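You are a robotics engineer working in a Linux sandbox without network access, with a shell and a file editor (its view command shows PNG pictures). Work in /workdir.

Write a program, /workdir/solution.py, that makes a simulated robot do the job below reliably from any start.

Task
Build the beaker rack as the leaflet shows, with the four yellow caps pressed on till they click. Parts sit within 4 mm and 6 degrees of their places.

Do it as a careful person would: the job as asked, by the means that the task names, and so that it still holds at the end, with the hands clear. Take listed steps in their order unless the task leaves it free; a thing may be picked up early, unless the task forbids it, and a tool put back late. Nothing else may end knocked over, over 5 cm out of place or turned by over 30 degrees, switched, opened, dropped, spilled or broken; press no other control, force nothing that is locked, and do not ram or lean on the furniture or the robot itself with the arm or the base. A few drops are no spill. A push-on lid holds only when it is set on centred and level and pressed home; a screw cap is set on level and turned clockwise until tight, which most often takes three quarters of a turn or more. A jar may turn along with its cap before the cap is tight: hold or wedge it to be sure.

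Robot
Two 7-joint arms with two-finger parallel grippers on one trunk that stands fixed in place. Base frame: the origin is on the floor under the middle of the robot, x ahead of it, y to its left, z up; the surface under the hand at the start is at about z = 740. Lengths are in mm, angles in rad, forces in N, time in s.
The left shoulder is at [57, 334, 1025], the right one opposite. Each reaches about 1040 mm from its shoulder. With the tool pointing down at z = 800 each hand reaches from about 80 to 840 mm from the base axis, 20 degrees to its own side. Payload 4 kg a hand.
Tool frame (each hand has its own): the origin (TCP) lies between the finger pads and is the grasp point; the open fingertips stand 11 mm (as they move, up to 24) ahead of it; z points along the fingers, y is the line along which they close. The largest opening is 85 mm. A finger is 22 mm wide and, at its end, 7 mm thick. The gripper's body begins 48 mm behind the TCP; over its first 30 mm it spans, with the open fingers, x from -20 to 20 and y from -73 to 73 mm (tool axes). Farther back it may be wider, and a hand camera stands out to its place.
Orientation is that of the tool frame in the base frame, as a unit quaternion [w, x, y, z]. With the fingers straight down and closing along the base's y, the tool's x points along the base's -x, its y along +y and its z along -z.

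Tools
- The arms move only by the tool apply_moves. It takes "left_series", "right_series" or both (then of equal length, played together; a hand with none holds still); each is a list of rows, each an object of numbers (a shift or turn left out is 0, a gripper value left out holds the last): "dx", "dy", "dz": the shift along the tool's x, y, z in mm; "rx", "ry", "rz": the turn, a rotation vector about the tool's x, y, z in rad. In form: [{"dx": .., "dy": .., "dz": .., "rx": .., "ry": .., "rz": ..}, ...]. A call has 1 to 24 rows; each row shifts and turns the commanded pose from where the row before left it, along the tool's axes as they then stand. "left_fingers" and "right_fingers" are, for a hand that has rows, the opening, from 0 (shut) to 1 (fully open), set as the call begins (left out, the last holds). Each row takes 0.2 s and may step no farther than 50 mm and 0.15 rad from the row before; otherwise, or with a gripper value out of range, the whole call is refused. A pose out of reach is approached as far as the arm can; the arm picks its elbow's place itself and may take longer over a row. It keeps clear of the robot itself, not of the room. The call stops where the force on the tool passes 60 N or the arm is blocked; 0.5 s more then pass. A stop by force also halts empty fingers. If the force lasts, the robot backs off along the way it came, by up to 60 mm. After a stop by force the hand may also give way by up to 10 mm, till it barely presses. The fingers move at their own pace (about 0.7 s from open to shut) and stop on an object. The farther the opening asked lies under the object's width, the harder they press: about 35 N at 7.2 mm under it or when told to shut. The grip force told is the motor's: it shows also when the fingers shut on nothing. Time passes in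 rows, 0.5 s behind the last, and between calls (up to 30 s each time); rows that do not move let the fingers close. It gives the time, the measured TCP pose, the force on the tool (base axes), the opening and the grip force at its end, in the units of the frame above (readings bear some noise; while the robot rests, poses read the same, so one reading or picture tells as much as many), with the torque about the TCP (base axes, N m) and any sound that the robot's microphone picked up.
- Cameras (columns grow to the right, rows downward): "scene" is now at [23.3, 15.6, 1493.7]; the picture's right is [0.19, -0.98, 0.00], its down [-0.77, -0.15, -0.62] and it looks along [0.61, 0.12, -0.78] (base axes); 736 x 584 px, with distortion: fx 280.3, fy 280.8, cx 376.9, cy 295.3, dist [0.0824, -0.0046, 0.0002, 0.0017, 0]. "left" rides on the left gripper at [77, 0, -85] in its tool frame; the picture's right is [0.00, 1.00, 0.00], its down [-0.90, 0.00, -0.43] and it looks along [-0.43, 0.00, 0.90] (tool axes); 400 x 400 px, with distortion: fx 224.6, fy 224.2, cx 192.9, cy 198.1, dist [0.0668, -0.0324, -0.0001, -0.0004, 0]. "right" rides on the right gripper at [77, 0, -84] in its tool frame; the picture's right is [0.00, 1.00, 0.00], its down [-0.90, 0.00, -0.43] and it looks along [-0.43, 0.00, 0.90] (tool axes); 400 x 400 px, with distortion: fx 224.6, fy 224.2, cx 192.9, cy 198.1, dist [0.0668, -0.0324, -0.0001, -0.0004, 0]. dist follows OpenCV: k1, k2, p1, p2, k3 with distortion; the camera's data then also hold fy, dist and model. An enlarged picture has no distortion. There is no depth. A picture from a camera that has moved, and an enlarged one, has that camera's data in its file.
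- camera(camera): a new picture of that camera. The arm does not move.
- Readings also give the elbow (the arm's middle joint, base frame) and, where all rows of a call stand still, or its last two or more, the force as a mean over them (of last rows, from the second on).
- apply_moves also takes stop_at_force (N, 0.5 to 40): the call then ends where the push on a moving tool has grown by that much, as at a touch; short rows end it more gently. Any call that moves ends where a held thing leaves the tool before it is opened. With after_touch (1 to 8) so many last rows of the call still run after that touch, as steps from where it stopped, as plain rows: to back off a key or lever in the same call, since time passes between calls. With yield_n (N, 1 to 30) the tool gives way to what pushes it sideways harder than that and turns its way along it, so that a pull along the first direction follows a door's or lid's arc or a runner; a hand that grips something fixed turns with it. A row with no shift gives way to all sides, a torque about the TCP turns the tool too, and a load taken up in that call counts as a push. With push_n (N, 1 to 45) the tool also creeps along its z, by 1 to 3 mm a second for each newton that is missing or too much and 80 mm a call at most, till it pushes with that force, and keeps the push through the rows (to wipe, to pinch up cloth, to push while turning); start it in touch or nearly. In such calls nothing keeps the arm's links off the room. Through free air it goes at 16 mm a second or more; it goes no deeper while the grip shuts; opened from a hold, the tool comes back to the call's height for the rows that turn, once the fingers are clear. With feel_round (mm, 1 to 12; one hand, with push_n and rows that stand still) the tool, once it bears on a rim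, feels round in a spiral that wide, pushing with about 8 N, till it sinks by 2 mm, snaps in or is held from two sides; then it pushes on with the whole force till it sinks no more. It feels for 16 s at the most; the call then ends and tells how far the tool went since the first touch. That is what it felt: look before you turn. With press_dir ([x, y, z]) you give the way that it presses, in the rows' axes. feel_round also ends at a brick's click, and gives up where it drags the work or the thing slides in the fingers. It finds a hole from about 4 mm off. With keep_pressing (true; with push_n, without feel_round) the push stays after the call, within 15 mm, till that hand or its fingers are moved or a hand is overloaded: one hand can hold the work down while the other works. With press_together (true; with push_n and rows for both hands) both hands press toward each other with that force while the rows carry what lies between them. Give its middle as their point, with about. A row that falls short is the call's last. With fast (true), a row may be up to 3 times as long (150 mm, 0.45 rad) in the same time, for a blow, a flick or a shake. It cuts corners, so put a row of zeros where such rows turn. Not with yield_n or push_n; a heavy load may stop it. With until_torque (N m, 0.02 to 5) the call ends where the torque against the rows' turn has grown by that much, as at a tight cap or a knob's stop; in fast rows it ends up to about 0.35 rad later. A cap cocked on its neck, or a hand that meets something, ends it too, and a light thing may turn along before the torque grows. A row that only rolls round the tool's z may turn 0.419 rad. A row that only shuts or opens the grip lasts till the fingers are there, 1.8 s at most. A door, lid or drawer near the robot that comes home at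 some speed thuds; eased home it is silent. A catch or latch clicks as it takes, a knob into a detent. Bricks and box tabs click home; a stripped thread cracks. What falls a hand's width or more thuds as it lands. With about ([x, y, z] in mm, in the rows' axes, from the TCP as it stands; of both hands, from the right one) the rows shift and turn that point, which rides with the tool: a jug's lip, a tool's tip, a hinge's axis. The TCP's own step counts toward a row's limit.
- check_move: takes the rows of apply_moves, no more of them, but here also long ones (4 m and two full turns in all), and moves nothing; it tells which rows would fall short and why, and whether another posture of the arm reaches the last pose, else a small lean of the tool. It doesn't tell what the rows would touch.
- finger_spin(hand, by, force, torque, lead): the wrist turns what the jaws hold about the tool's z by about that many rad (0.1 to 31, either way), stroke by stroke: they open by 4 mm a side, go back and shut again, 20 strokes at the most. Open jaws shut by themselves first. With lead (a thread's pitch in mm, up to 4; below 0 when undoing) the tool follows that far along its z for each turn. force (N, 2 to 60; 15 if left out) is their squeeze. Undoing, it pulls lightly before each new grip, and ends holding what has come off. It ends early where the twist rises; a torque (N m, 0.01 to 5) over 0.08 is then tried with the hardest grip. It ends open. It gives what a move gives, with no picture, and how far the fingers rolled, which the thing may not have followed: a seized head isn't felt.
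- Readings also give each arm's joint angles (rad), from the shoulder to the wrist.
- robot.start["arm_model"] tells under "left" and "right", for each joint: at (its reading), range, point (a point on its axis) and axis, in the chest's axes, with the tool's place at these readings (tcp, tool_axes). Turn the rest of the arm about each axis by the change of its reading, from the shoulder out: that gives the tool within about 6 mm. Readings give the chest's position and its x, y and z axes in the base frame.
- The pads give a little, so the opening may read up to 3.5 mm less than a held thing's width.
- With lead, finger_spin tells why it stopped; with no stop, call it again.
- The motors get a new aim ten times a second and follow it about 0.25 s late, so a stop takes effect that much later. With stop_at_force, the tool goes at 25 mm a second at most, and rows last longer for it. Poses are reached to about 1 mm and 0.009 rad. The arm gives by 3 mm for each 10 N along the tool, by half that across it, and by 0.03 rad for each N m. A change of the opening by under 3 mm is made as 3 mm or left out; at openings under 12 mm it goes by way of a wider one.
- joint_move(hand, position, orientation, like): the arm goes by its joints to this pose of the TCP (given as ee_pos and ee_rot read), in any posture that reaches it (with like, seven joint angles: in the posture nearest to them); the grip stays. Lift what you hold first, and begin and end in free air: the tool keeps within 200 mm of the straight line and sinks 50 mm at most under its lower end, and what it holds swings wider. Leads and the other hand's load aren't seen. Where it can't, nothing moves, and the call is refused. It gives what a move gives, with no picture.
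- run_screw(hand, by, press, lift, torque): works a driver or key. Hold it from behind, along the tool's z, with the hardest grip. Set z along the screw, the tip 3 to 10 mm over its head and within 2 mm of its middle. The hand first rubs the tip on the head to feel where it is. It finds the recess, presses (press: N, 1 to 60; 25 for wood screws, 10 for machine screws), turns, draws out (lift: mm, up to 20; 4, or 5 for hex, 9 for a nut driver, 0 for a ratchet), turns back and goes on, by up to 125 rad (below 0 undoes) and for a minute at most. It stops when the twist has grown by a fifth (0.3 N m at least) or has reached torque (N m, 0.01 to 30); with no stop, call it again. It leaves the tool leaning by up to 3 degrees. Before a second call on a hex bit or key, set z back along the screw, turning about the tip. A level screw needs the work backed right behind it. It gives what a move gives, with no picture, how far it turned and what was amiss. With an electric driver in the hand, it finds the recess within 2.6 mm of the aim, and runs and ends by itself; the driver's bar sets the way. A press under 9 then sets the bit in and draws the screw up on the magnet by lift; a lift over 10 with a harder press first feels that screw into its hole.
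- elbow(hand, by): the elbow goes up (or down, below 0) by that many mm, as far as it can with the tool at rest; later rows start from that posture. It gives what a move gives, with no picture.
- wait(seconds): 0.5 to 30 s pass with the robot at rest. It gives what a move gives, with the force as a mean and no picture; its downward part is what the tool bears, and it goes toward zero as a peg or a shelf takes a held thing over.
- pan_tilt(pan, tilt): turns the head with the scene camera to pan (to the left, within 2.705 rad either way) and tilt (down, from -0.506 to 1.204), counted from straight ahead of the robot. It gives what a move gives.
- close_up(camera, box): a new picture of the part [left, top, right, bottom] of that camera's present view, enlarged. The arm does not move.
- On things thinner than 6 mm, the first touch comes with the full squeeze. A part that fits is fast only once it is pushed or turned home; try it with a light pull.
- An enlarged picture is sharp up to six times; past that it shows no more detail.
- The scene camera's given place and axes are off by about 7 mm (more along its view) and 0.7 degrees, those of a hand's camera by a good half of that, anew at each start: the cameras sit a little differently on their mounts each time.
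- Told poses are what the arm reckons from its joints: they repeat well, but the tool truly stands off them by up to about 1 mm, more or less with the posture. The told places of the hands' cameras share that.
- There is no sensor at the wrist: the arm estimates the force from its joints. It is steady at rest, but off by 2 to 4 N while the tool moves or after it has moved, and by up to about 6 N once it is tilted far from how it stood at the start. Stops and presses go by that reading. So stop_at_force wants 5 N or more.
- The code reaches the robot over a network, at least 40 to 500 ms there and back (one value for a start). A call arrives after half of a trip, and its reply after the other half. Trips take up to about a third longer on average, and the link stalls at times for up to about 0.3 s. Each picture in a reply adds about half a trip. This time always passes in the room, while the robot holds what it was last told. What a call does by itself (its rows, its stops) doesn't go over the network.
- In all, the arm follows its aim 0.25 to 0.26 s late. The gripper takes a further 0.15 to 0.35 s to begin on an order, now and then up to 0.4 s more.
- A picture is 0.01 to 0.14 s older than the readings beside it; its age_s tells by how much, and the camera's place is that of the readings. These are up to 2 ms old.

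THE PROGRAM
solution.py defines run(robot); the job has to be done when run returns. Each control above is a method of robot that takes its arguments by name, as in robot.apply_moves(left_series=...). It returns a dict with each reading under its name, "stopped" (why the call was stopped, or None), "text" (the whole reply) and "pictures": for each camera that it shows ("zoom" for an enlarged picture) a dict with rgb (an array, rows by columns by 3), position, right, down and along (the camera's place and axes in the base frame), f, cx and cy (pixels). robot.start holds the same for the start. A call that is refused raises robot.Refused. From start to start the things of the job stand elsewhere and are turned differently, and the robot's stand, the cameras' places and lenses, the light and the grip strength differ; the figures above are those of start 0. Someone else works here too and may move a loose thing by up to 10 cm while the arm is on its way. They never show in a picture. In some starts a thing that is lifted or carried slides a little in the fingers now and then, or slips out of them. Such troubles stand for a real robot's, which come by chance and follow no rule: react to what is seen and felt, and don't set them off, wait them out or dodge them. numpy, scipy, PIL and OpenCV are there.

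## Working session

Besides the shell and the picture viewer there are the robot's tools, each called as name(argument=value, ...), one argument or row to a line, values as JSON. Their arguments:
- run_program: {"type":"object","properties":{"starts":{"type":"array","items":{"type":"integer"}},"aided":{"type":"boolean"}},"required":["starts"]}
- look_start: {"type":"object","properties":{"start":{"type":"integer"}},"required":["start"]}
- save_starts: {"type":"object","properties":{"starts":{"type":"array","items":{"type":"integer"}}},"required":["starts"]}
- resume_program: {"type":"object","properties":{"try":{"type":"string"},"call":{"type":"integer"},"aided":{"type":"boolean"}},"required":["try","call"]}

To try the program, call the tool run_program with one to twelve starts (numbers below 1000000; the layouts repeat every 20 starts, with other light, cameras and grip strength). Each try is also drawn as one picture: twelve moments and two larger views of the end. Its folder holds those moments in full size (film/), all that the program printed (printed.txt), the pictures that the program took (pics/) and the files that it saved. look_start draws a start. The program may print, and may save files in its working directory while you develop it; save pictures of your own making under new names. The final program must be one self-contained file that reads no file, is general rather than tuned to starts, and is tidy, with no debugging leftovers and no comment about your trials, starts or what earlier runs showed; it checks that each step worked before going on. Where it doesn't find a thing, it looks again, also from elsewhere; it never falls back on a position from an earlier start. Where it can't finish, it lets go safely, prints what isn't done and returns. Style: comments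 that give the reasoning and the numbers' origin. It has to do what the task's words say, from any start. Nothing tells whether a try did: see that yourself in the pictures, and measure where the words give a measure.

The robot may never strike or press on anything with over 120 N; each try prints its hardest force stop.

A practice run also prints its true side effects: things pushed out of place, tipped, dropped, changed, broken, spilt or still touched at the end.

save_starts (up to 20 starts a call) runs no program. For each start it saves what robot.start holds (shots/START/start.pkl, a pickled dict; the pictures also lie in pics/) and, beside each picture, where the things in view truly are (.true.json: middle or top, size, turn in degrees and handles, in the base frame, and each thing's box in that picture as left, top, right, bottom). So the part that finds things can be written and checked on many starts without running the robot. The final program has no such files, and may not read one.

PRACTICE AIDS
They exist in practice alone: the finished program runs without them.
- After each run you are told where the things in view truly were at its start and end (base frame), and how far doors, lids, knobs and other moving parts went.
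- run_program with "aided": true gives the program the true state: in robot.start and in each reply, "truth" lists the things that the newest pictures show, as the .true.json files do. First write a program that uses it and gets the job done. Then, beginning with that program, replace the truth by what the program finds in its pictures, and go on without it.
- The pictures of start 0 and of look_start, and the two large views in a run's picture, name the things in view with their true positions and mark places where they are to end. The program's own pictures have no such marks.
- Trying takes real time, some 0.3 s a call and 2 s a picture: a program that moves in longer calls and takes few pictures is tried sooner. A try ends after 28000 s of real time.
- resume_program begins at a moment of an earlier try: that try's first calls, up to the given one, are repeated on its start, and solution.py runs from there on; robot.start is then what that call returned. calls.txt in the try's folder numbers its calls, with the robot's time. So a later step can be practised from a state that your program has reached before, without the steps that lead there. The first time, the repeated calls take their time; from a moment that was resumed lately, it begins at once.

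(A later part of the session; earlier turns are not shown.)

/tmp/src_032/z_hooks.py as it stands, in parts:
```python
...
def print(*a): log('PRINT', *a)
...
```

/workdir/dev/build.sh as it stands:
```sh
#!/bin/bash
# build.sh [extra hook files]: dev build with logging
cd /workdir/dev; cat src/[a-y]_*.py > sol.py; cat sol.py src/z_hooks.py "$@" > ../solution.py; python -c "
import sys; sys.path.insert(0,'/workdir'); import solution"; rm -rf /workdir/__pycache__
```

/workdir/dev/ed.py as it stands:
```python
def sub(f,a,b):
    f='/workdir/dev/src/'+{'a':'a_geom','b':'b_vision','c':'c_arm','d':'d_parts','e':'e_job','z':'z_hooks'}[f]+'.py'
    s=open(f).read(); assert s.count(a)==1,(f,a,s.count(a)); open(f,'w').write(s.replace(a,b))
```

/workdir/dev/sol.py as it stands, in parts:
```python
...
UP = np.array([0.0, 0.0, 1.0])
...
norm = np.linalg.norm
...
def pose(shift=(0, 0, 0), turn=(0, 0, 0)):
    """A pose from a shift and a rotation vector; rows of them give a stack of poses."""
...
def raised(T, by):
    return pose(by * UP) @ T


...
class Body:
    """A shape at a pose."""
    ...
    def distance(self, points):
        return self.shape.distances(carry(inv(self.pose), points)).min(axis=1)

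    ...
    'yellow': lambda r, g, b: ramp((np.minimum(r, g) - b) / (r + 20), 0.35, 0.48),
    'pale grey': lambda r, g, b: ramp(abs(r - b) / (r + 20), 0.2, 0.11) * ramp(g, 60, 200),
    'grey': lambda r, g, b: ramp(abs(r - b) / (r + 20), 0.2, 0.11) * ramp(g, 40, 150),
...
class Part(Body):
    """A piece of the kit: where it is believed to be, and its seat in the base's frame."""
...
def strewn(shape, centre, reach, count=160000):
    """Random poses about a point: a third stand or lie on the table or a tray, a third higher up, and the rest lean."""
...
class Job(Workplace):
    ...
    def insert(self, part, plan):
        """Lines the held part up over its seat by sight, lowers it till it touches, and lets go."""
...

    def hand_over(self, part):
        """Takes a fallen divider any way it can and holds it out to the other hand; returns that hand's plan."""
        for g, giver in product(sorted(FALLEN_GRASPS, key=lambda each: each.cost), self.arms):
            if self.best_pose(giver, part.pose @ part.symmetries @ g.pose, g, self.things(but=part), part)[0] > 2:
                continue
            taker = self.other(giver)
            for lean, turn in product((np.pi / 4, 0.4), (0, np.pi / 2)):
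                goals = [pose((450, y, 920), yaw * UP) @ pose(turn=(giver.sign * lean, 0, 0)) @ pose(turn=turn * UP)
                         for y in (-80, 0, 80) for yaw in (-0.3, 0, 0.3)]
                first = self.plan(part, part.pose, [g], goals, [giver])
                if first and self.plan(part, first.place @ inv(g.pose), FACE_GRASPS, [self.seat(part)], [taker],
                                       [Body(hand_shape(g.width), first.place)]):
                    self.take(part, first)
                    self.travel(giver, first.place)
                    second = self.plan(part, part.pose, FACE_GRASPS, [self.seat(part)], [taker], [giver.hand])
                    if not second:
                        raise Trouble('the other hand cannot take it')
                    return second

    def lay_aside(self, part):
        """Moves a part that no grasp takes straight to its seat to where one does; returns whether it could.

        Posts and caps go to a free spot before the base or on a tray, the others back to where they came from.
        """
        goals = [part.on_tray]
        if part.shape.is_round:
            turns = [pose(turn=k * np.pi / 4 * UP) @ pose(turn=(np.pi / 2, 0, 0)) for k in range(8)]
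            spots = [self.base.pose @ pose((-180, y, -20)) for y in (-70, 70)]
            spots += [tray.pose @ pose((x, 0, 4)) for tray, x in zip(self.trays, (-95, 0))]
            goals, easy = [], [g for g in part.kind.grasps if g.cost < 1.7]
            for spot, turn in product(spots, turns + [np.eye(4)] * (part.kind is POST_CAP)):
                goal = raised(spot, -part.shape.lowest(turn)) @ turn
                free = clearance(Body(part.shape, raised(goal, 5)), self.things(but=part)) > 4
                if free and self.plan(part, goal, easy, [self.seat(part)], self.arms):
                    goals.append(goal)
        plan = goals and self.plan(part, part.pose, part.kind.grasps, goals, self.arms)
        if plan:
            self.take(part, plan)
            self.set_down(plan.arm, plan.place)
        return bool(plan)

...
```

View /workdir/runs/033_start45/film.png

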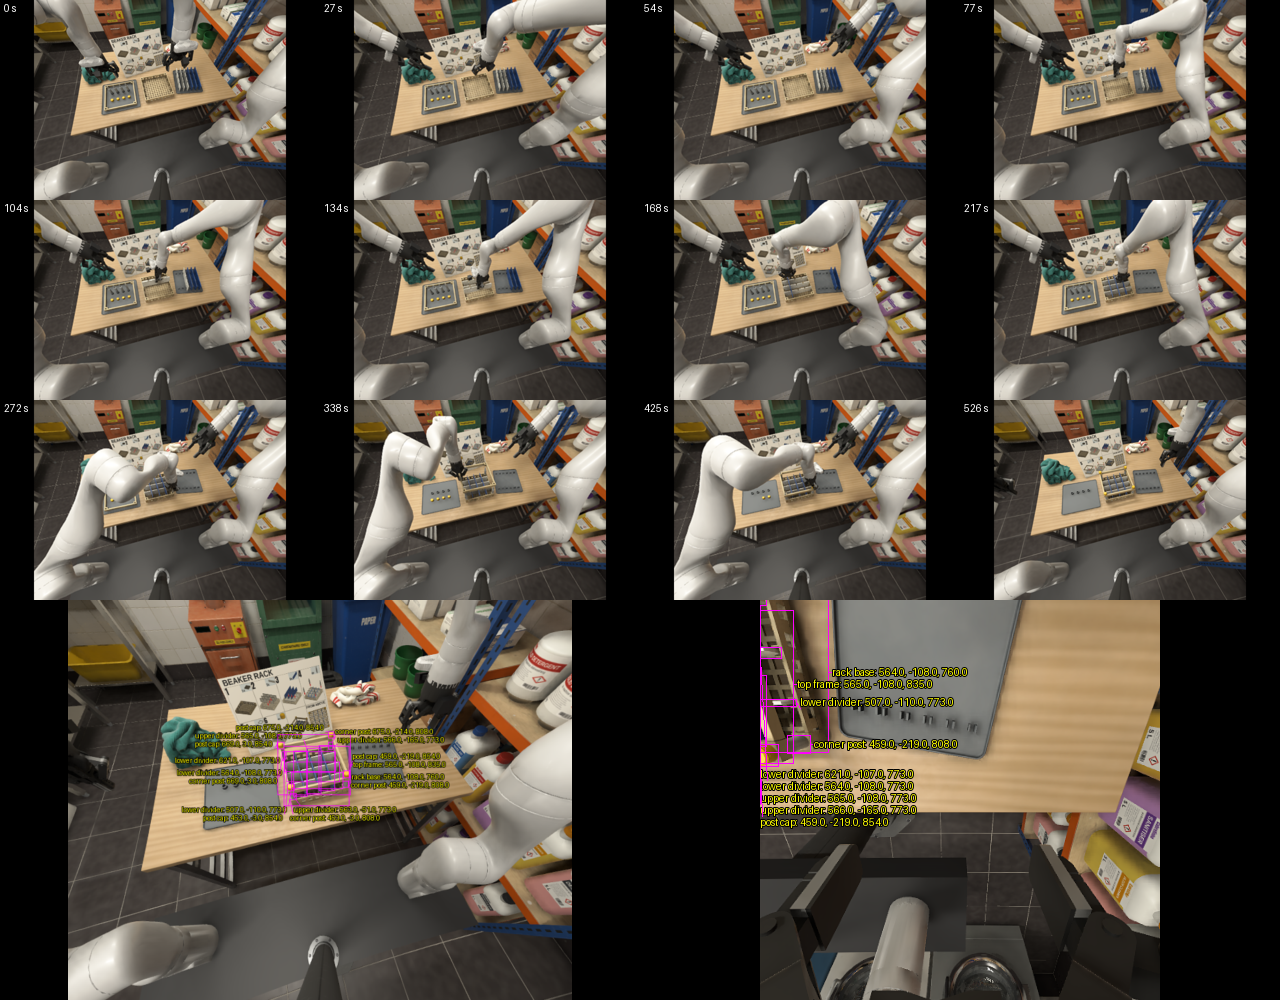

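run_program(
  starts=[50,51,52,53,54,55,56,57,58,59],
  aided=false,
)

```text
start 50: the program ran to its end; ended at 661 s after 332 calls; force stops 0; side effects: none; picture: runs/034_start50/film.png
truly, at the start (base frame, mm): rack base middle [454.0, 2.0, 760.0], turned -88.0 degrees; lower divider middle [487.0, -184.0, 772.0], turned -6.0 degrees; upper divider middle [477.0, -285.0, 772.0], turned -6.0 degrees; lower divider middle [484.0, -217.0, 772.0], turned -6.0 degrees; upper divider middle [473.0, -319.0, 772.0], turned -6.0 degrees; lower divider middle [480.0, -251.0, 772.0], turned -6.0 degrees; upper divider middle [470.0, -353.0, 772.0], turned -6.0 degrees; top frame middle [476.0, 302.0, 754.0], turned -93.0 degrees; corner post middle [514.0, 366.0, 792.0], turned -93.0 degrees; corner post middle [512.0, 322.0, 792.0], turned -93.0 degrees; corner post middle [509.0, 278.0, 792.0], turned -93.0 degrees; corner post middle [507.0, 235.0, 792.0], turned -93.0 degrees; post cap middle [444.0, 370.0, 752.0], turned 87.0 degrees; post cap middle [442.0, 326.0, 752.0], turned 87.0 degrees; post cap middle [439.0, 283.0, 752.0], turned 87.0 degrees; post cap middle [437.0, 239.0, 752.0], turned 87.0 degrees
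truly, at the end (base frame, mm): rack base middle [454.0, 2.0, 760.0], turned -88.0 degrees; lower divider middle [511.0, 4.0, 773.0], turned 92.0 degrees; upper divider middle [452.0, 59.0, 773.0], turned 3.0 degrees; lower divider middle [454.0, 2.0, 773.0], turned 92.0 degrees; upper divider middle [454.0, 2.0, 773.0], turned 2.0 degrees; lower divider middle [397.0, -1.0, 773.0], turned 92.0 degrees; upper divider middle [457.0, -56.0, 773.0], turned 2.0 degrees; top frame middle [454.0, 1.0, 835.0], turned -87.0 degrees; corner post middle [567.0, -102.0, 808.0], turned -85.0 degrees; corner post middle [351.0, -111.0, 808.0], turned -108.0 degrees; corner post middle [557.0, 114.0, 808.0], turned -78.0 degrees; corner post middle [342.0, 105.0, 808.0], turned -138.0 degrees; post cap middle [567.0, -102.0, 854.0], turned 74.0 degrees; post cap middle [351.0, -111.0, 854.0], turned 42.0 degrees; post cap middle [557.0, 114.0, 854.0], turned 164.0 degrees; post cap middle [342.0, 105.0, 854.0], turned 11.0 degrees
cap: it is not where it was
The rack is built.

start 51: the program ran to its end; ended at 545 s after 302 calls; force stops 0; side effects: none; picture: runs/034_start51/film.png
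truly, at the start (base frame, mm): rack base middle [599.0, -105.0, 760.0], turned -88.0 degrees; lower divider middle [565.0, -305.0, 772.0], turned 9.0 degrees; upper divider middle [580.0, -406.0, 772.0], turned 9.0 degrees; lower divider middle [570.0, -338.0, 772.0], turned 9.0 degrees; upper divider middle [585.0, -439.0, 772.0], turned 9.0 degrees; lower divider middle [575.0, -372.0, 772.0], turned 9.0 degrees; upper divider middle [590.0, -473.0, 772.0], turned 9.0 degrees; top frame middle [561.0, 195.0, 754.0], turned -86.0 degrees; corner post middle [591.0, 263.0, 792.0], turned -86.0 degrees; corner post middle [594.0, 219.0, 792.0], turned -86.0 degrees; corner post middle [598.0, 175.0, 792.0], turned -86.0 degrees; corner post middle [601.0, 131.0, 792.0], turned -86.0 degrees; post cap middle [522.0, 258.0, 752.0], turned 94.0 degrees; post cap middle [525.0, 214.0, 752.0], turned 94.0 degrees; post cap middle [528.0, 171.0, 752.0], turned 94.0 degrees; post cap middle [531.0, 127.0, 752.0], turned 94.0 degrees
truly, at the end (base frame, mm): rack base middle [599.0, -105.0, 760.0], turned -88.0 degrees; lower divider middle [656.0, -103.0, 773.0], turned 92.0 degrees; upper divider middle [597.0, -48.0, 773.0], turned 2.0 degrees; lower divider middle [599.0, -105.0, 773.0], turned 92.0 degrees; upper divider middle [599.0, -105.0, 773.0], turned 2.0 degrees; lower divider middle [542.0, -107.0, 773.0], turned 92.0 degrees; upper divider middle [602.0, -162.0, 773.0], turned 2.0 degrees; top frame middle [600.0, -105.0, 835.0], turned -88.0 degrees; corner post middle [711.0, -209.0, 808.0], turned -101.0 degrees; corner post middle [495.0, -217.0, 808.0], turned -100.0 degrees; corner post middle [704.0, 7.0, 808.0], turned -85.0 degrees; corner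 post middle [488.0, -1.0, 808.0], turned -101.0 degrees; post cap middle [711.0, -209.0, 854.0], turned 79.0 degrees; post cap middle [495.0, -217.0, 854.0], turned 37.0 degrees; post cap middle [704.0, 7.0, 854.0], turned 94.0 degrees; post cap middle [488.0, -1.0, 854.0], turned 64.0 degrees
The rack is built.

start 52: the program ran to its end; ended at 588 s after 306 calls; force stops 0; side effects: none; picture: runs/034_start52/film.png
truly, at the start (base frame, mm): rack base middle [593.0, -11.0, 760.0], turned -91.0 degrees; lower divider middle [544.0, -206.0, 772.0], turned 10.0 degrees; upper divider middle [561.0, -307.0, 772.0], turned 10.0 degrees; lower divider middle [550.0, -240.0, 772.0], turned 10.0 degrees; upper divider middle [567.0, -340.0, 772.0], turned 10.0 degrees; lower divider middle [556.0, -273.0, 772.0], turned 10.0 degrees; upper divider middle [573.0, -374.0, 772.0], turned 10.0 degrees; top frame middle [560.0, 300.0, 754.0], turned -90.0 degrees; corner post middle [595.0, 366.0, 792.0], turned -90.0 degrees; corner post middle [595.0, 322.0, 792.0], turned -90.0 degrees; corner post middle [595.0, 278.0, 792.0], turned -90.0 degrees; corner post middle [595.0, 234.0, 792.0], turned -90.0 degrees; post cap middle [525.0, 366.0, 752.0], turned 90.0 degrees; post cap middle [525.0, 322.0, 752.0], turned 90.0 degrees; post cap middle [525.0, 278.0, 752.0], turned 90.0 degrees; post cap middle [525.0, 234.0, 752.0], turned 90.0 degrees
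truly, at the end (base frame, mm): rack base middle [594.0, -11.0, 760.0], turned -91.0 degrees; lower divider middle [651.0, -12.0, 773.0], turned 89.0 degrees; upper divider middle [595.0, 46.0, 773.0], turned -1.0 degrees; lower divider middle [594.0, -11.0, 773.0], turned 89.0 degrees; upper divider middle [595.0, -11.0, 773.0], turned -2.0 degrees; lower divider middle [537.0, -9.0, 773.0], turned 89.0 degrees; upper divider middle [593.0, -68.0, 773.0], turned -1.0 degrees; top frame middle [594.0, -11.0, 835.0], turned -91.0 degrees; corner post middle [699.0, -122.0, 808.0], turned -90.0 degrees; corner post middle [483.0, -116.0, 808.0], turned -122.0 degrees; corner post middle [705.0, 94.0, 808.0], turned -75.0 degrees; corner post middle [488.0, 100.0, 808.0], turned -125.0 degrees; post cap middle [699.0, -122.0, 854.0], turned 76.0 degrees; post cap middle [483.0, -116.0, 854.0], turned 60.0 degrees; post cap middle [705.0, 94.0, 854.0], turned 105.0 degrees; post cap middle [488.0, 100.0, 854.0], turned 80.0 degrees
The rack is built.

start 53: the program ran to its end; ended at 494 s after 301 calls; force stops 0; side effects: none; picture: runs/034_start53/film.png
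truly, at the start (base frame, mm): rack base middle [577.0, -45.0, 760.0], turned 97.0 degrees; lower divider middle [594.0, -262.0, 772.0], turned -1.0 degrees; upper divider middle [592.0, -364.0, 772.0], turned -1.0 degrees; lower divider middle [593.0, -296.0, 772.0], turned -1.0 degrees; upper divider middle [591.0, -398.0, 772.0], turned -1.0 degrees; lower divider middle [592.0, -330.0, 772.0], turned -1.0 degrees; upper divider middle [590.0, -432.0, 772.0], turned -1.0 degrees; top frame middle [563.0, 255.0, 754.0], turned -88.0 degrees; corner post middle [597.0, 322.0, 792.0], turned -88.0 degrees; corner post middle [598.0, 278.0, 792.0], turned -88.0 degrees; corner post middle [599.0, 234.0, 792.0], turned -88.0 degrees; corner post middle [600.0, 190.0, 792.0], turned -88.0 degrees; post cap middle [527.0, 320.0, 752.0], turned 92.0 degrees; post cap middle [528.0, 276.0, 752.0], turned 92.0 degrees; post cap middle [529.0, 232.0, 752.0], turned 92.0 degrees; post cap middle [530.0, 188.0, 752.0], turned 92.0 degrees
truly, at the end (base frame, mm): rack base middle [578.0, -45.0, 760.0], turned 98.0 degrees; lower divider middle [634.0, -38.0, 773.0], turned 97.0 degrees; upper divider middle [571.0, 12.0, 773.0], turned 8.0 degrees; lower divider middle [578.0, -45.0, 773.0], turned 97.0 degrees; upper divider middle [578.0, -46.0, 773.0], turned 8.0 degrees; lower divider middle [521.0, -52.0, 773.0], turned 98.0 degrees; upper divider middle [586.0, -102.0, 773.0], turned 8.0 degrees; top frame middle [579.0, -45.0, 835.0], turned -82.0 degrees; corner post middle [700.0, -138.0, 808.0], turned -93.0 degrees; corner post middle [486.0, -167.0, 808.0], turned -88.0 degrees; corner post middle [672.0, 76.0, 808.0], turned -73.0 degrees; corner post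 middle [457.0, 47.0, 808.0], turned -102.0 degrees; post cap middle [700.0, -138.0, 854.0], turned 56.0 degrees; post cap middle [486.0, -167.0, 854.0], turned 47.0 degrees; post cap middle [672.0, 76.0, 854.0], turned 121.0 degrees; post cap middle [457.0, 47.0, 854.0], turned 78.0 degrees
The rack is built.

start 54: the program ran to its end; ended at 586 s after 300 calls; force stops 0; side effects: none; picture: runs/034_start54/film.png
truly, at the start (base frame, mm): rack base middle [538.0, -62.0, 760.0], turned -89.0 degrees; lower divider middle [521.0, -266.0, 772.0], turned -5.0 degrees; upper divider middle [513.0, -367.0, 772.0], turned -5.0 degrees; lower divider middle [518.0, -300.0, 772.0], turned -5.0 degrees; upper divider middle [510.0, -401.0, 772.0], turned -5.0 degrees; lower divider middle [516.0, -334.0, 772.0], turned -5.0 degrees; upper divider middle [507.0, -435.0, 772.0], turned -5.0 degrees; top frame middle [514.0, 255.0, 754.0], turned -90.0 degrees; corner post middle [549.0, 321.0, 792.0], turned -90.0 degrees; corner post middle [549.0, 277.0, 792.0], turned -90.0 degrees; corner post middle [549.0, 233.0, 792.0], turned -90.0 degrees; corner post middle [549.0, 189.0, 792.0], turned -90.0 degrees; post cap middle [479.0, 321.0, 752.0], turned 90.0 degrees; post cap middle [479.0, 277.0, 752.0], turned 90.0 degrees; post cap middle [479.0, 233.0, 752.0], turned 90.0 degrees; post cap middle [479.0, 189.0, 752.0], turned 90.0 degrees
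truly, at the end (base frame, mm): rack base middle [538.0, -62.0, 760.0], turned -89.0 degrees; lower divider middle [595.0, -61.0, 773.0], turned 91.0 degrees; upper divider middle [536.0, -6.0, 773.0], turned 2.0 degrees; lower divider middle [538.0, -62.0, 773.0], turned 91.0 degrees; upper divider middle [539.0, -62.0, 773.0], turned 1.0 degrees; lower divider middle [481.0, -64.0, 773.0], turned 91.0 degrees; upper divider middle [540.0, -120.0, 773.0], turned 1.0 degrees; top frame middle [539.0, -62.0, 835.0], turned -89.0 degrees; corner post middle [648.0, -168.0, 808.0], turned -90.0 degrees; corner post middle [432.0, -173.0, 808.0], turned -105.0 degrees; corner post middle [643.0, 48.0, 808.0], turned -75.0 degrees; corner post middle [428.0, 43.0, 808.0], turned -105.0 degrees; post cap middle [648.0, -168.0, 854.0], turned 59.0 degrees; post cap middle [432.0, -173.0, 854.0], turned 60.0 degrees; post cap middle [644.0, 48.0, 854.0], turned 95.0 degrees; post cap middle [428.0, 43.0, 854.0], turned 61.0 degrees
The rack is built.

start 55: the program ran to its end; ended at 662 s after 363 calls; force stops 0; side effects: none; picture: runs/034_start55/film.png
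truly, at the start (base frame, mm): rack base middle [469.0, -98.0, 760.0], turned -91.0 degrees; lower divider middle [412.0, -312.0, 772.0], turned 16.0 degrees; upper divider middle [439.0, -410.0, 772.0], turned 16.0 degrees; lower divider middle [421.0, -345.0, 772.0], turned 16.0 degrees; upper divider middle [449.0, -443.0, 772.0], turned 16.0 degrees; lower divider middle [430.0, -378.0, 772.0], turned 16.0 degrees; upper divider middle [458.0, -476.0, 772.0], turned 16.0 degrees; top frame middle [476.0, 201.0, 754.0], turned -95.0 degrees; corner post middle [516.0, 263.0, 792.0], turned -95.0 degrees; corner post middle [512.0, 220.0, 792.0], turned -95.0 degrees; corner post middle [508.0, 176.0, 792.0], turned -95.0 degrees; corner post middle [505.0, 132.0, 792.0], turned -95.0 degrees; post cap middle [447.0, 270.0, 752.0], turned 85.0 degrees; post cap middle [443.0, 226.0, 752.0], turned 85.0 degrees; post cap middle [439.0, 182.0, 752.0], turned 85.0 degrees; post cap middle [435.0, 138.0, 752.0], turned 85.0 degrees
truly, at the end (base frame, mm): rack base middle [469.0, -97.0, 760.0], turned -91.0 degrees; lower divider middle [526.0, -98.0, 773.0], turned 89.0 degrees; upper divider middle [469.0, -39.0, 773.0], turned -1.0 degrees; lower divider middle [469.0, -97.0, 773.0], turned 89.0 degrees; upper divider middle [469.0, -97.0, 773.0], turned -1.0 degrees; lower divider middle [412.0, -96.0, 773.0], turned 89.0 degrees; upper divider middle [469.0, -154.0, 773.0], turned -1.0 degrees; top frame middle [470.0, -97.0, 835.0], turned -91.0 degrees; corner post middle [576.0, -207.0, 808.0], turned -83.0 degrees; corner post middle [359.0, -203.0, 808.0], turned -110.0 degrees; corner post middle [580.0, 9.0, 808.0], turned -79.0 degrees; corner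 post middle [363.0, 13.0, 808.0], turned -109.0 degrees; post cap middle [576.0, -207.0, 854.0], turned 67.0 degrees; post cap middle [359.0, -203.0, 854.0], turned 58.0 degrees; post cap middle [580.0, 9.0, 854.0], turned 92.0 degrees; post cap middle [364.0, 13.0, 855.0], turned 55.0 degrees
cap: it has slipped out
cap: the fingers missed it
The rack is built.

start 56: the program ran to its end; ended at 482 s after 303 calls; force stops 0; side effects: none; picture: runs/034_start56/film.png
truly, at the start (base frame, mm): rack base middle [459.0, -114.0, 760.0], turned -93.0 degrees; lower divider middle [420.0, -318.0, 772.0], turned 10.0 degrees; upper divider middle [437.0, -419.0, 772.0], turned 10.0 degrees; lower divider middle [425.0, -352.0, 772.0], turned 10.0 degrees; upper divider middle [443.0, -452.0, 772.0], turned 10.0 degrees; lower divider middle [431.0, -385.0, 772.0], turned 10.0 degrees; upper divider middle [448.0, -486.0, 772.0], turned 10.0 degrees; top frame middle [467.0, 192.0, 754.0], turned -91.0 degrees; corner post middle [504.0, 257.0, 792.0], turned -91.0 degrees; corner post middle [503.0, 213.0, 792.0], turned -91.0 degrees; corner post middle [502.0, 169.0, 792.0], turned -91.0 degrees; corner post middle [501.0, 125.0, 792.0], turned -91.0 degrees; post cap middle [434.0, 258.0, 752.0], turned 89.0 degrees; post cap middle [433.0, 214.0, 752.0], turned 89.0 degrees; post cap middle [432.0, 170.0, 752.0], turned 89.0 degrees; post cap middle [431.0, 126.0, 752.0], turned 89.0 degrees
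truly, at the end (base frame, mm): rack base middle [459.0, -114.0, 760.0], turned -93.0 degrees; lower divider middle [515.0, -116.0, 773.0], turned 87.0 degrees; upper divider middle [462.0, -57.0, 773.0], turned -3.0 degrees; lower divider middle [458.0, -114.0, 773.0], turned 87.0 degrees; upper divider middle [458.0, -114.0, 773.0], turned -3.0 degrees; lower divider middle [401.0, -111.0, 773.0], turned 87.0 degrees; upper divider middle [455.0, -171.0, 773.0], turned -3.0 degrees; top frame middle [459.0, -114.0, 835.0], turned -93.0 degrees; corner post middle [561.0, -227.0, 808.0], turned -107.0 degrees; corner post middle [346.0, -216.0, 808.0], turned -127.0 degrees; corner post middle [572.0, -12.0, 808.0], turned -78.0 degrees; corner post middle [356.0, -1.0, 808.0], turned -127.0 degrees; post cap middle [561.0, -227.0, 854.0], turned 103.0 degrees; post cap middle [346.0, -216.0, 854.0], turned 54.0 degrees; post cap middle [572.0, -12.0, 854.0], turned 73.0 degrees; post cap middle [356.0, -1.0, 854.0], turned 54.0 degrees
The rack is built.

start 57: the program ran to its end; ended at 491 s after 302 calls; force stops 0; side effects: none; picture: runs/034_start57/film.png
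truly, at the start (base frame, mm): rack base middle [634.0, -44.0, 760.0], turned -84.0 degrees; lower divider middle [584.0, -233.0, 772.0], turned 3.0 degrees; upper divider middle [589.0, -335.0, 772.0], turned 3.0 degrees; lower divider middle [586.0, -267.0, 772.0], turned 3.0 degrees; upper divider middle [591.0, -369.0, 772.0], turned 3.0 degrees; lower divider middle [587.0, -301.0, 772.0], turned 3.0 degrees; upper divider middle [593.0, -403.0, 772.0], turned 3.0 degrees; top frame middle [623.0, 255.0, 754.0], turned -92.0 degrees; corner post middle [660.0, 320.0, 792.0], turned -92.0 degrees; corner post middle [659.0, 276.0, 792.0], turned -92.0 degrees; corner post middle [658.0, 232.0, 792.0], turned -92.0 degrees; corner post middle [656.0, 188.0, 792.0], turned -92.0 degrees; post cap middle [590.0, 322.0, 752.0], turned 88.0 degrees; post cap middle [589.0, 278.0, 752.0], turned 88.0 degrees; post cap middle [588.0, 234.0, 752.0], turned 88.0 degrees; post cap middle [587.0, 190.0, 752.0], turned 88.0 degrees
truly, at the end (base frame, mm): rack base middle [635.0, -44.0, 760.0], turned -84.0 degrees; lower divider middle [692.0, -38.0, 773.0], turned 96.0 degrees; upper divider middle [630.0, 12.0, 773.0], turned 7.0 degrees; lower divider middle [635.0, -44.0, 773.0], turned 96.0 degrees; upper divider middle [636.0, -45.0, 773.0], turned 6.0 degrees; lower divider middle [579.0, -51.0, 773.0], turned 96.0 degrees; upper divider middle [642.0, -101.0, 773.0], turned 7.0 degrees; top frame middle [636.0, -45.0, 835.0], turned -84.0 degrees; corner post middle [754.0, -140.0, 808.0], turned -92.0 degrees; corner post middle [540.0, -164.0, 808.0], turned -103.0 degrees; corner post middle [731.0, 75.0, 808.0], turned -76.0 degrees; corner post middle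 [516.0, 51.0, 808.0], turned -122.0 degrees; post cap middle [754.0, -140.0, 854.0], turned 58.0 degrees; post cap middle [540.0, -164.0, 854.0], turned 45.0 degrees; post cap middle [731.0, 75.0, 854.0], turned 89.0 degrees; post cap middle [516.0, 51.0, 854.0], turned 74.0 degrees
The rack is built.

start 58: the program ran to its end; ended at 709 s after 408 calls; force stops 0; side effects: none; picture: runs/034_start58/film.png
truly, at the start (base frame, mm): rack base middle [539.0, 8.0, 760.0], turned -92.0 degrees; lower divider middle [538.0, -216.0, 772.0], turned -13.0 degrees; upper divider middle [514.0, -315.0, 772.0], turned -13.0 degrees; lower divider middle [530.0, -249.0, 772.0], turned -13.0 degrees; upper divider middle [506.0, -348.0, 772.0], turned -13.0 degrees; lower divider middle [522.0, -282.0, 772.0], turned -13.0 degrees; upper divider middle [499.0, -381.0, 772.0], turned -13.0 degrees; top frame middle [519.0, 304.0, 754.0], turned -93.0 degrees; corner post middle [557.0, 368.0, 792.0], turned -93.0 degrees; corner post middle [555.0, 324.0, 792.0], turned -93.0 degrees; corner post middle [553.0, 280.0, 792.0], turned -93.0 degrees; corner post middle [550.0, 236.0, 792.0], turned -93.0 degrees; post cap middle [487.0, 372.0, 752.0], turned 87.0 degrees; post cap middle [485.0, 328.0, 752.0], turned 87.0 degrees; post cap middle [483.0, 284.0, 752.0], turned 87.0 degrees; post cap middle [481.0, 240.0, 752.0], turned 87.0 degrees
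truly, at the end (base frame, mm): rack base middle [539.0, 8.0, 760.0], turned -92.0 degrees; lower divider middle [596.0, 6.0, 773.0], turned 88.0 degrees; upper divider middle [541.0, 65.0, 773.0], turned -2.0 degrees; lower divider middle [539.0, 8.0, 773.0], turned 88.0 degrees; upper divider middle [539.0, 8.0, 773.0], turned -2.0 degrees; lower divider middle [483.0, 11.0, 773.0], turned 88.0 degrees; upper divider middle [538.0, -49.0, 773.0], turned -2.0 degrees; top frame middle [540.0, 8.0, 835.0], turned -92.0 degrees; corner post middle [643.0, -104.0, 808.0], turned -92.0 degrees; corner post middle [427.0, -95.0, 808.0], turned -108.0 degrees; corner post middle [652.0, 112.0, 808.0], turned -81.0 degrees; corner post middle [436.0, 120.0, 808.0], turned -107.0 degrees; post cap middle [643.0, -104.0, 854.0], turned 38.0 degrees; post cap middle [427.0, -95.0, 854.0], turned 75.0 degrees; post cap middle [652.0, 112.0, 854.0], turned 134.0 degrees; post cap middle [436.0, 120.0, 854.0], turned 73.0 degrees
grey divider: it has slipped out
blue divider: it has slipped out
cap: it is not seen in the hand
The rack is built.

start 59: the program ran to its end; ended at 471 s after 299 calls; force stops 0; side effects: none; picture: runs/034_start59/film.png
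truly, at the start (base frame, mm): rack base middle [561.0, 27.0, 760.0], turned -90.0 degrees; lower divider middle [521.0, -170.0, 772.0], turned 13.0 degrees; upper divider middle [544.0, -269.0, 772.0], turned 13.0 degrees; lower divider middle [529.0, -203.0, 772.0], turned 13.0 degrees; upper divider middle [552.0, -302.0, 772.0], turned 13.0 degrees; lower divider middle [537.0, -236.0, 772.0], turned 13.0 degrees; upper divider middle [560.0, -335.0, 772.0], turned 13.0 degrees; top frame middle [561.0, 341.0, 754.0], turned -92.0 degrees; corner post middle [599.0, 406.0, 792.0], turned -92.0 degrees; corner post middle [597.0, 362.0, 792.0], turned -92.0 degrees; corner post middle [595.0, 318.0, 792.0], turned -92.0 degrees; corner post middle [594.0, 274.0, 792.0], turned -92.0 degrees; post cap middle [529.0, 409.0, 752.0], turned 88.0 degrees; post cap middle [527.0, 365.0, 752.0], turned 88.0 degrees; post cap middle [525.0, 321.0, 752.0], turned 88.0 degrees; post cap middle [524.0, 277.0, 752.0], turned 88.0 degrees
truly, at the end (base frame, mm): rack base middle [561.0, 27.0, 760.0], turned -90.0 degrees; lower divider middle [619.0, 28.0, 773.0], turned 90.0 degrees; upper divider middle [562.0, 84.0, 773.0], turned 0.0 degrees; lower divider middle [562.0, 28.0, 773.0], turned 90.0 degrees; upper divider middle [562.0, 28.0, 773.0], turned 0.0 degrees; lower divider middle [505.0, 27.0, 773.0], turned 90.0 degrees; upper divider middle [563.0, -30.0, 773.0], turned 0.0 degrees; top frame middle [562.0, 28.0, 835.0], turned -90.0 degrees; corner post middle [670.0, -80.0, 808.0], turned -92.0 degrees; corner post middle [454.0, -81.0, 808.0], turned -108.0 degrees; corner post middle [669.0, 136.0, 808.0], turned -77.0 degrees; corner post middle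 [453.0, 135.0, 808.0], turned -108.0 degrees; post cap middle [670.0, -80.0, 854.0], turned 12.0 degrees; post cap middle [454.0, -81.0, 854.0], turned 73.0 degrees; post cap middle [669.0, 136.0, 854.0], turned 102.0 degrees; post cap middle [453.0, 135.0, 854.0], turned 73.0 degrees
The rack is built.
```

```bash
cd /workdir/runs && head -3 034_start58/calls.txt | cut -c1-220; for s in 50 55 58; do echo == $s; grep -n -i "joint_move\|left the tool\|thud\|snap" 034_start$s/calls.txt | cut -c1-170; done; for d in 033_* 034_*; do echo -n "$d:$(grep -c -i snap $d/calls.txt) "; done; echo; ls 034_start50/pics | wc -l; ls 034_start50/pics | tail -50 | tr '\n' ' '
```

```text
1 7.2 s joint_move
2 14.7 s joint_move
3 14.8 s close_up
== 50
1:1 7.2 s joint_move
2:2 15.1 s joint_move
261:261 503.6 s joint_move
265:265 510.4 s joint_move
330:330 656.4 s joint_move
332:332 660.5 s joint_move
== 55
1:1 7.1 s joint_move
2:2 14.4 s joint_move
244:244 422.9 s joint_move
249:249 430.1 s joint_move
297:297 534.5 s joint_move
301:301 541.4 s joint_move
361:361 657.7 s joint_move
363:363 661.5 s joint_move
== 58
1:1 7.2 s joint_move
2:2 14.7 s joint_move
63:63 123.6 s joint_move
68:68 130.1 s joint_move
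148:148 271.7 s joint_move
153:153 278.0 s joint_move
289:289 492.6 s joint_move
299:299 514.8 s joint_move
406:406 705.7 s joint_move
408:408 709.0 s joint_move
033_start40:0 033_start41:0 033_start42:0 033_start43:0 033_start44:0 033_start45:0 033_start46:0 033_start47:0 033_start48:0 033_start49:0 034_start50:0 034_start51:0 034_start52:0 034_start53:0 034_start54:0 034_start55:0 034_start56:0 034_start57:0 034_start58:0 034_start59:0 
262
301_zoom.json 301_zoom.png 310_zoom.json 310_zoom.png 311_zoom.json 311_zoom.png 312_zoom.json 312_zoom.png 315_zoom.json 315_zoom.png 318_zoom.json 318_zoom.png 320_zoom.json 320_zoom.png 322_zoom.json 322_zoom.png 324_zoom.json 324_zoom.png 326_zoom.json 326_zoom.png 330_zoom.json 330_zoom.png 333_zoom.json 333_zoom.png 339_zoom.json 339_zoom.png 341_zoom.json 341_zoom.png 342_zoom.json 342_zoom.png 347_zoom.json 347_zoom.png 348_zoom.json 348_zoom.png 349_zoom.json 349_zoom.png 355_zoom.json 355_zoom.png 362_zoom.json 362_zoom.png 363_zoom.json 363_zoom.png 364_zoom.json 364_zoom.png 369_zoom.json 369_zoom.png 370_zoom.json 370_zoom.png 371_zoom.json 371_zoom.png 
```

View /workdir/runs/034_start58/film.png

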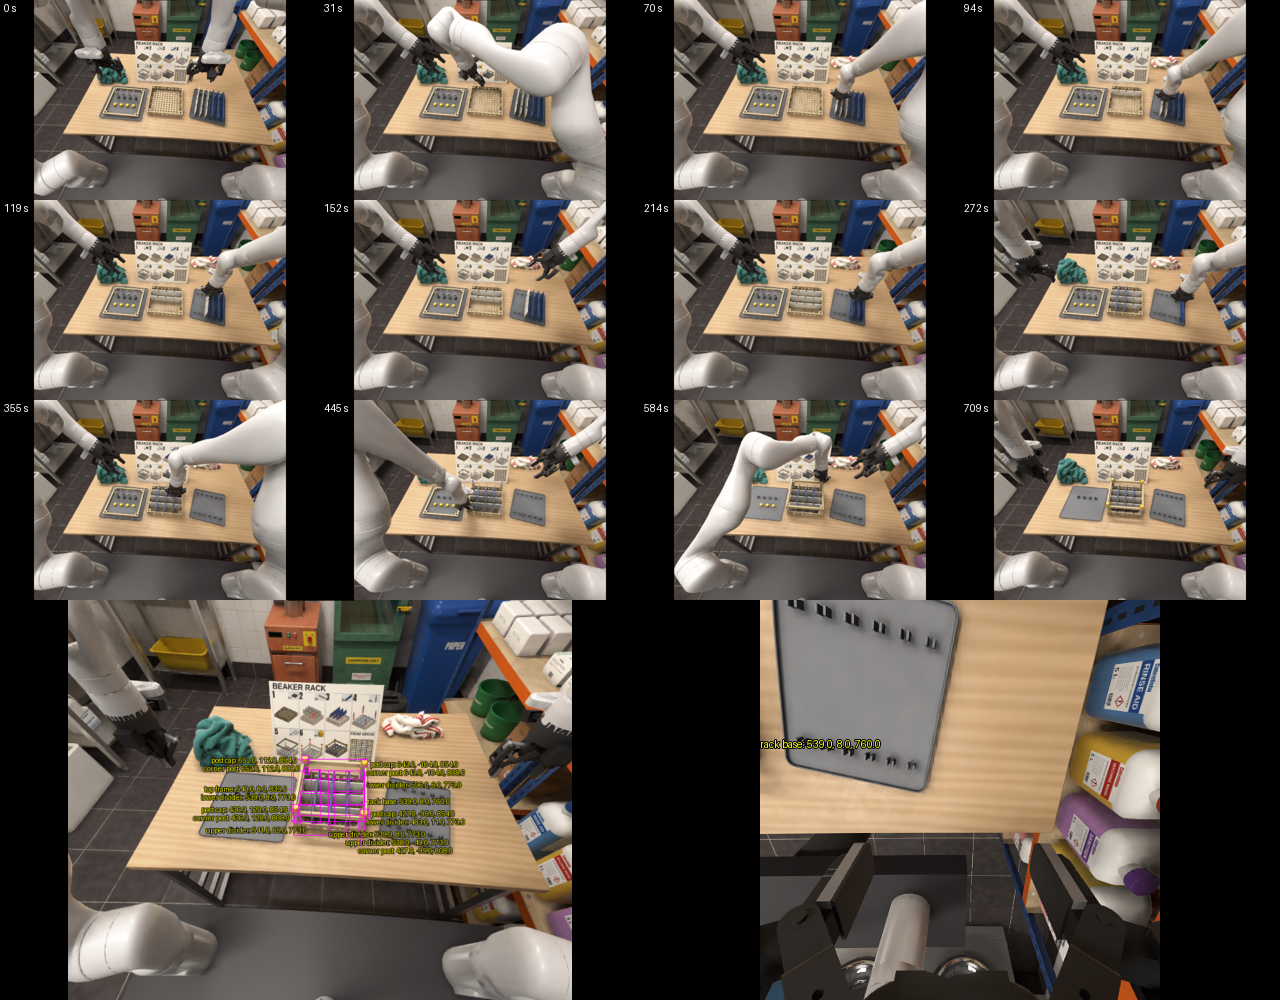

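```bash
cd /workdir/runs && python - <<'E'
import glob,os,re
from PIL import Image,ImageDraw
def sheet(d,calls,lo,hi):
    L=[l.split() for l in open(d+'/calls.txt')]
    cu=[(int(l[0]),l[1]) for l in L if 'close_up' in l]
    P=sorted(glob.glob(d+'/pics/*_zoom.png'))
    print(d,len(cu),len(P))
    return [(f'{d[-2:]} #{c} {t}s',p) for (c,t),p in zip(cu,P) if lo<=c<=hi]
rows=[sheet('034_start50',0,250,282),sheet('034_start55',0,234,270),sheet('034_start55',0,271,300),sheet('034_start58',0,277,318)]
W=170
n=max(map(len,rows)); print([len(r) for r in rows])
per=8
items=[]
for r in rows:
    r=r[:16]
    items+=r+[None]*((-len(r))%per)
im=Image.new('RGB',(per*W,len(items)//per*W))
for i,it in enumerate(items):
    if it:
        a=Image.open(it[1]).convert('RGB').resize((W,W)); ImageDraw.Draw(a).text((2,2),it[0],fill=(255,0,0)); im.paste(a,(i%per*W,i//per*W))
im.save('/tmp/sheet.png'); print(im.size)
E
```

```text
034_start50 128 128
034_start55 139 139
034_start55 139 139
034_start58 150 150
[12, 11, 8, 15]
(1360, 1190)
```

View /tmp/sheet.png

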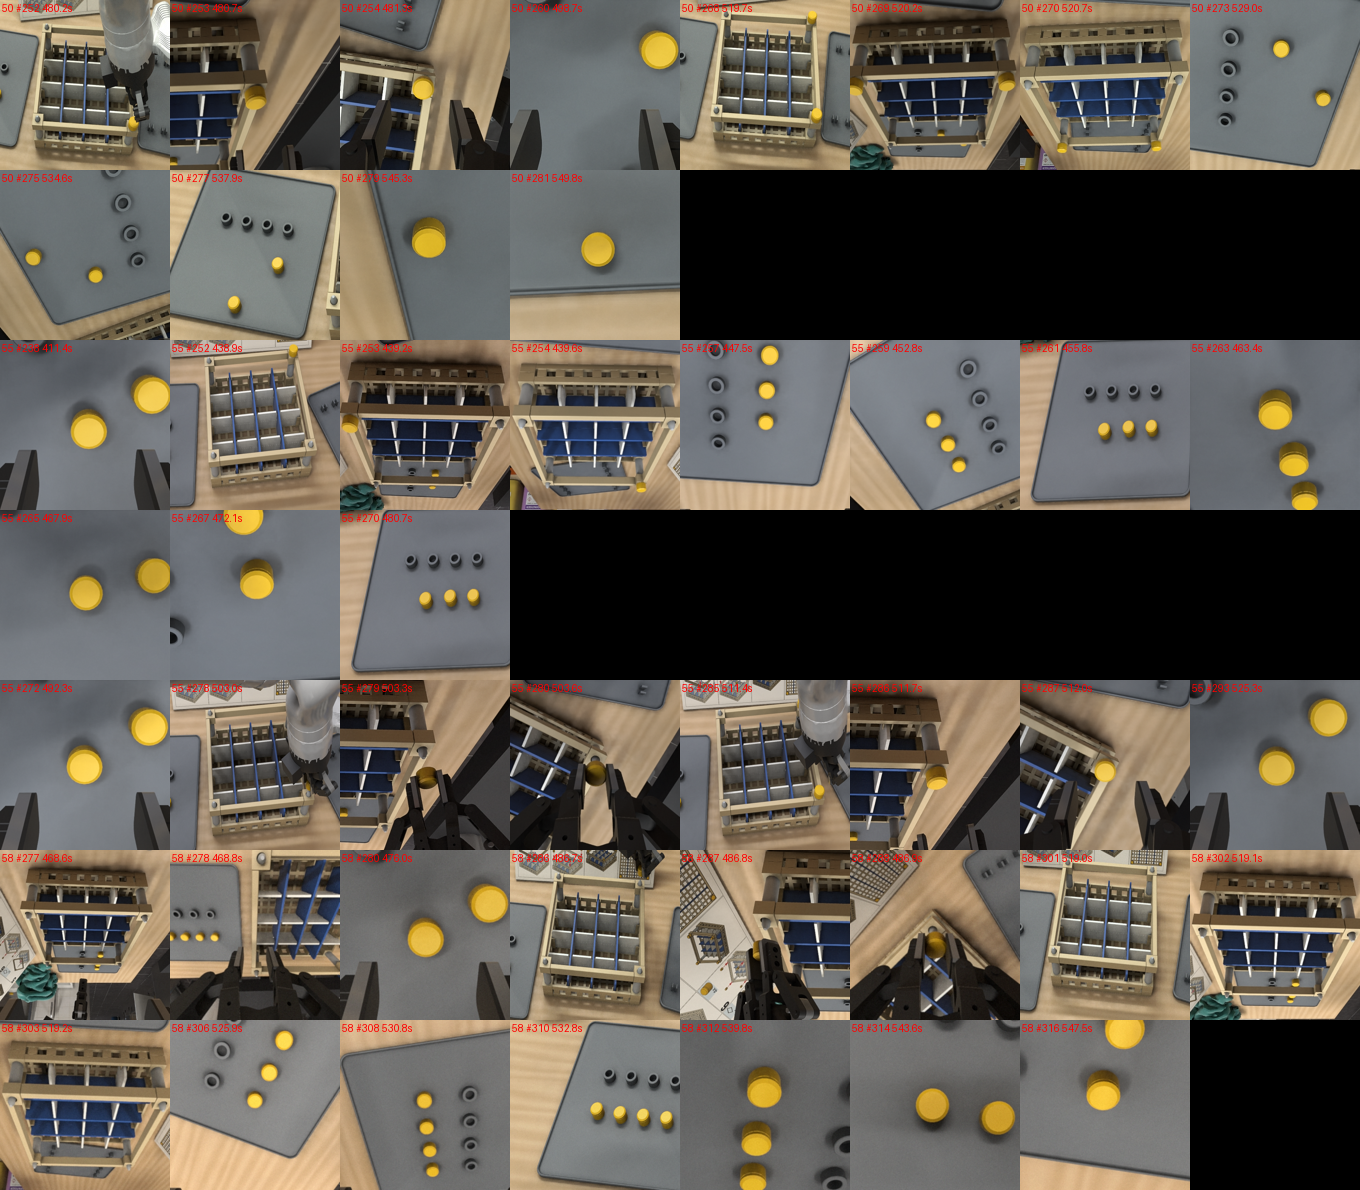

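```bash
cd /workdir/runs && sed -n 286,304p 034_start55/calls.txt | cut -c1-120; echo; sed -n 278,290p 034_start58/calls.txt | cut -c1-120
cat > /workdir/solution.py <<'E'
def run(robot):
    s = robot.start
    print({k: s[k] for k in s if k in ('time_s', 'stopped', 'heard') or 'opening' in k or 'finger_force' in k or 'ee_pos' in k})
    print(s['text'][:900])
E
```

```text
286 511.7 s close_up
287 512.0 s close_up
288 514.4 s apply_moves
289 515.7 s apply_moves
290 519.6 s apply_moves
291 521.1 s apply_moves
292 525.1 s apply_moves
293 525.3 s close_up
294 526.4 s apply_moves
295 528.8 s apply_moves
296 530.3 s apply_moves
297 534.5 s joint_move
298 536.2 s apply_moves
299 537.8 s apply_moves
300 539.1 s apply_moves
301 541.4 s joint_move
302 545.8 s apply_moves
303 550.1 s apply_moves
304 550.3 s close_up

278 468.8 s close_up
279 476.0 s apply_moves
280 476.0 s close_up
281 477.0 s apply_moves
282 479.4 s apply_moves
283 480.8 s apply_moves
284 481.7 s apply_moves
285 486.7 s apply_moves
286 486.7 s close_up
287 486.8 s close_up
288 486.9 s close_up
289 492.6 s joint_move
290 493.3 s apply_moves
```

resume_program(
  try="034_start55",
  call=296,
)

```text
start 55: the program ran to its end; ended at 530 s after 0 calls; force stops 0; side effects: none; picture: runs/035_start55/film.png
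truly, at the start (base frame, mm): rack base middle [469.0, -98.0, 760.0], turned -91.0 degrees; lower divider middle [412.0, -312.0, 772.0], turned 16.0 degrees; upper divider middle [439.0, -410.0, 772.0], turned 16.0 degrees; lower divider middle [421.0, -345.0, 772.0], turned 16.0 degrees; upper divider middle [449.0, -443.0, 772.0], turned 16.0 degrees; lower divider middle [430.0, -378.0, 772.0], turned 16.0 degrees; upper divider middle [458.0, -476.0, 772.0], turned 16.0 degrees; top frame middle [476.0, 201.0, 754.0], turned -95.0 degrees; corner post middle [516.0, 263.0, 792.0], turned -95.0 degrees; corner post middle [512.0, 220.0, 792.0], turned -95.0 degrees; corner post middle [508.0, 176.0, 792.0], turned -95.0 degrees; corner post middle [505.0, 132.0, 792.0], turned -95.0 degrees; post cap middle [447.0, 270.0, 752.0], turned 85.0 degrees; post cap middle [443.0, 226.0, 752.0], turned 85.0 degrees; post cap middle [439.0, 182.0, 752.0], turned 85.0 degrees; post cap middle [435.0, 138.0, 752.0], turned 85.0 degrees
truly, at the end (base frame, mm): rack base middle [469.0, -97.0, 760.0], turned -91.0 degrees; lower divider middle [526.0, -98.0, 773.0], turned 89.0 degrees; upper divider middle [469.0, -39.0, 773.0], turned -1.0 degrees; lower divider middle [469.0, -97.0, 773.0], turned 89.0 degrees; upper divider middle [469.0, -97.0, 773.0], turned -1.0 degrees; lower divider middle [412.0, -96.0, 773.0], turned 89.0 degrees; upper divider middle [469.0, -154.0, 773.0], turned -1.0 degrees; top frame middle [470.0, -97.0, 835.0], turned -91.0 degrees; corner post middle [576.0, -207.0, 808.0], turned -83.0 degrees; corner post middle [360.0, -203.0, 808.0], turned -110.0 degrees; corner post middle [579.0, 9.0, 808.0], turned -81.0 degrees; corner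 post middle [363.0, 13.0, 808.0], turned -109.0 degrees; post cap middle [576.0, -207.0, 854.0], turned 67.0 degrees; post cap middle [360.0, -203.0, 854.0], turned 58.0 degrees; post cap middle [479.0, 137.0, 752.0], turned 90.0 degrees; post cap middle [435.0, 138.0, 752.0], turned 85.0 degrees
{'stopped': None, 'time_s': 530.3, 'left_ee_pos': [434.5, 186.1, 772.4], 'left_opening': 0.0, 'left_finger_force': 30.6, 'right_ee_pos': [468.5, -347.7, 1049.4], 'right_opening': 85.0, 'right_finger_force': 0.0}
time_s: 530.3
left_ee_pos: [434.5, 186.1, 772.4]
left_ee_rot: [0.051, 0.899, -0.419, 0.113]
left_force: [0.8, 0.1, -0.2]
left_mean force: [0.83, 0.09, -0.28]
left_wrist_torque: [-0.01, 0.07, 0.11]
left_opening: 0.0
left_finger_force: 30.6
left_joint angles: [0.089, 0.621, -0.227, 2.217, -0.063, 0.11, 0.674]
left_elbow: [302.8, 314.2, 1367.9]
right_ee_pos: [468.5, -347.7, 1049.4]
right_ee_rot: [-0.243, 0.666, -0.664, -0.239]
right_force: [0.2, 0.2, 0.9]
right_mean force: [0.19, 0.17, 0.92]
right_wrist_torque: [0.04, 0.09, 0.12]
right_opening: 85.0
right_finger_force: 0.0
right_joint angles: [-0.335, 0.419, 0.227, 1.559, -0.667, 1.595, -0.876]
right_elbow: [221.0, -392.1, 1408.8]
left joints allow a turn about the tool's z of: [3.665, -5.061]
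chest position: [0.1, -0.1, 1024.9]
chest axes: [[1.0, 0.0, 0.0], [0.0, 1.0, 0.0], [0.0, 0.0, 1.0]]
head pan, tilt: [-0.131, 1.014]
```

```bash
cd /workdir/dev && cp /tmp/final_033.py ../solution.py && cat > /tmp/t_nudge.py <<'E'
import sys,pickle,glob,numpy as np,time
sys.path.insert(0,'/workdir/dev')
import sol as S
class R:
    class Refused(Exception): pass
    start=pickle.load(open(sorted(glob.glob('/workdir/shots/*/start.pkl'))[0],'rb'))
    def __getattr__(self,n):
        def f(**k): raise R.Refused('offline '+n)
        return f
def job():
    j=S.Job(R()); j.base=S.Body(S.BASE,S.pose((520,0,760)),'beige'); j.leaflet=S.Body(S.LEAFLET,S.pose((720,0,740)))
    fr=S.pose((520,300,754)); rows=S.pose((520,-290,772))
    j.trays=[S.Body(S.FRAME_TRAY,S.raised(fr,-14),'grey'),S.Body(S.DIVIDER_TRAY,S.raised(rows,-32),'grey')]
    j.fittings=[S.Body(s,t.pose,'pale grey') for s,t in zip((S.COLLARS,S.CLIPS),j.trays)]
    j.parts=[S.Part(S.TOP_FRAME,fr,S.pose(75*S.UP)),S.Part(S.GREY_DIVIDER,rows,S.pose((0,0,13))),
             S.Part(S.CORNER_POST,fr@S.pose((35,22,38.5)),S.pose((108,108,48.5))),S.Part(S.POST_CAP,fr@S.pose((-35,22,-1.5)),S.pose((108,108,94.5)))]
    return j
rng=np.random.default_rng(1)
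import collections; out=collections.Counter()
for trial in range(int(sys.argv[1])):
    for k in range(4):
        j=job(); p=j.parts[k]
        if trial: p.pose=S.strewn(p.shape,np.array([480,0,770.]),300,5)[0]
        for name in ('nudge','lay_aside','install','hand_over')[:3+(k==1)]:
            p.known=True
            try: getattr(j,name)(p); r='returned'
            except S.Trouble as t: r='Trouble'
            except Exception as e: r='CRASH '+repr(e)[:70]
            out[p.kind.name,name,r]+=1
for k,v in sorted(out.items()): print(k,v)
E
python /tmp/t_nudge.py 1 | grep CRASH
cat > /tmp/p.py <<'E'
from ed import sub
sub('e','''        top = column[part.distance(column) < 3][-1] - 3 * UP
''','''        tops = column[part.distance(column) < 3][-1:] - 3 * UP      # none for the frame, whose middle is open
''')
sub('e','''            for (tip, stroke, pushing), arm in product(strokes + [(top, min(norm(shift), 35) * way, False)], self.arms):
''','''            strokes += [(top, min(norm(shift), 35) * way, False) for top in tops]
            for (tip, stroke, pushing), arm in product(strokes, self.arms):
''')
E
python - < /tmp/p.py && ./build.sh && cp sol.py ../solution.py && echo after fix && time timeout 550 python /tmp/t_nudge.py 12
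```

```text
('top frame', 'nudge', "CRASH IndexError('index -1 is out of bounds for axis 0 with size 0')") 1
after fix
Still running in the background as job /tmp/bash_jobs.1000/f91aa6ae3279 (pid 9938).
```

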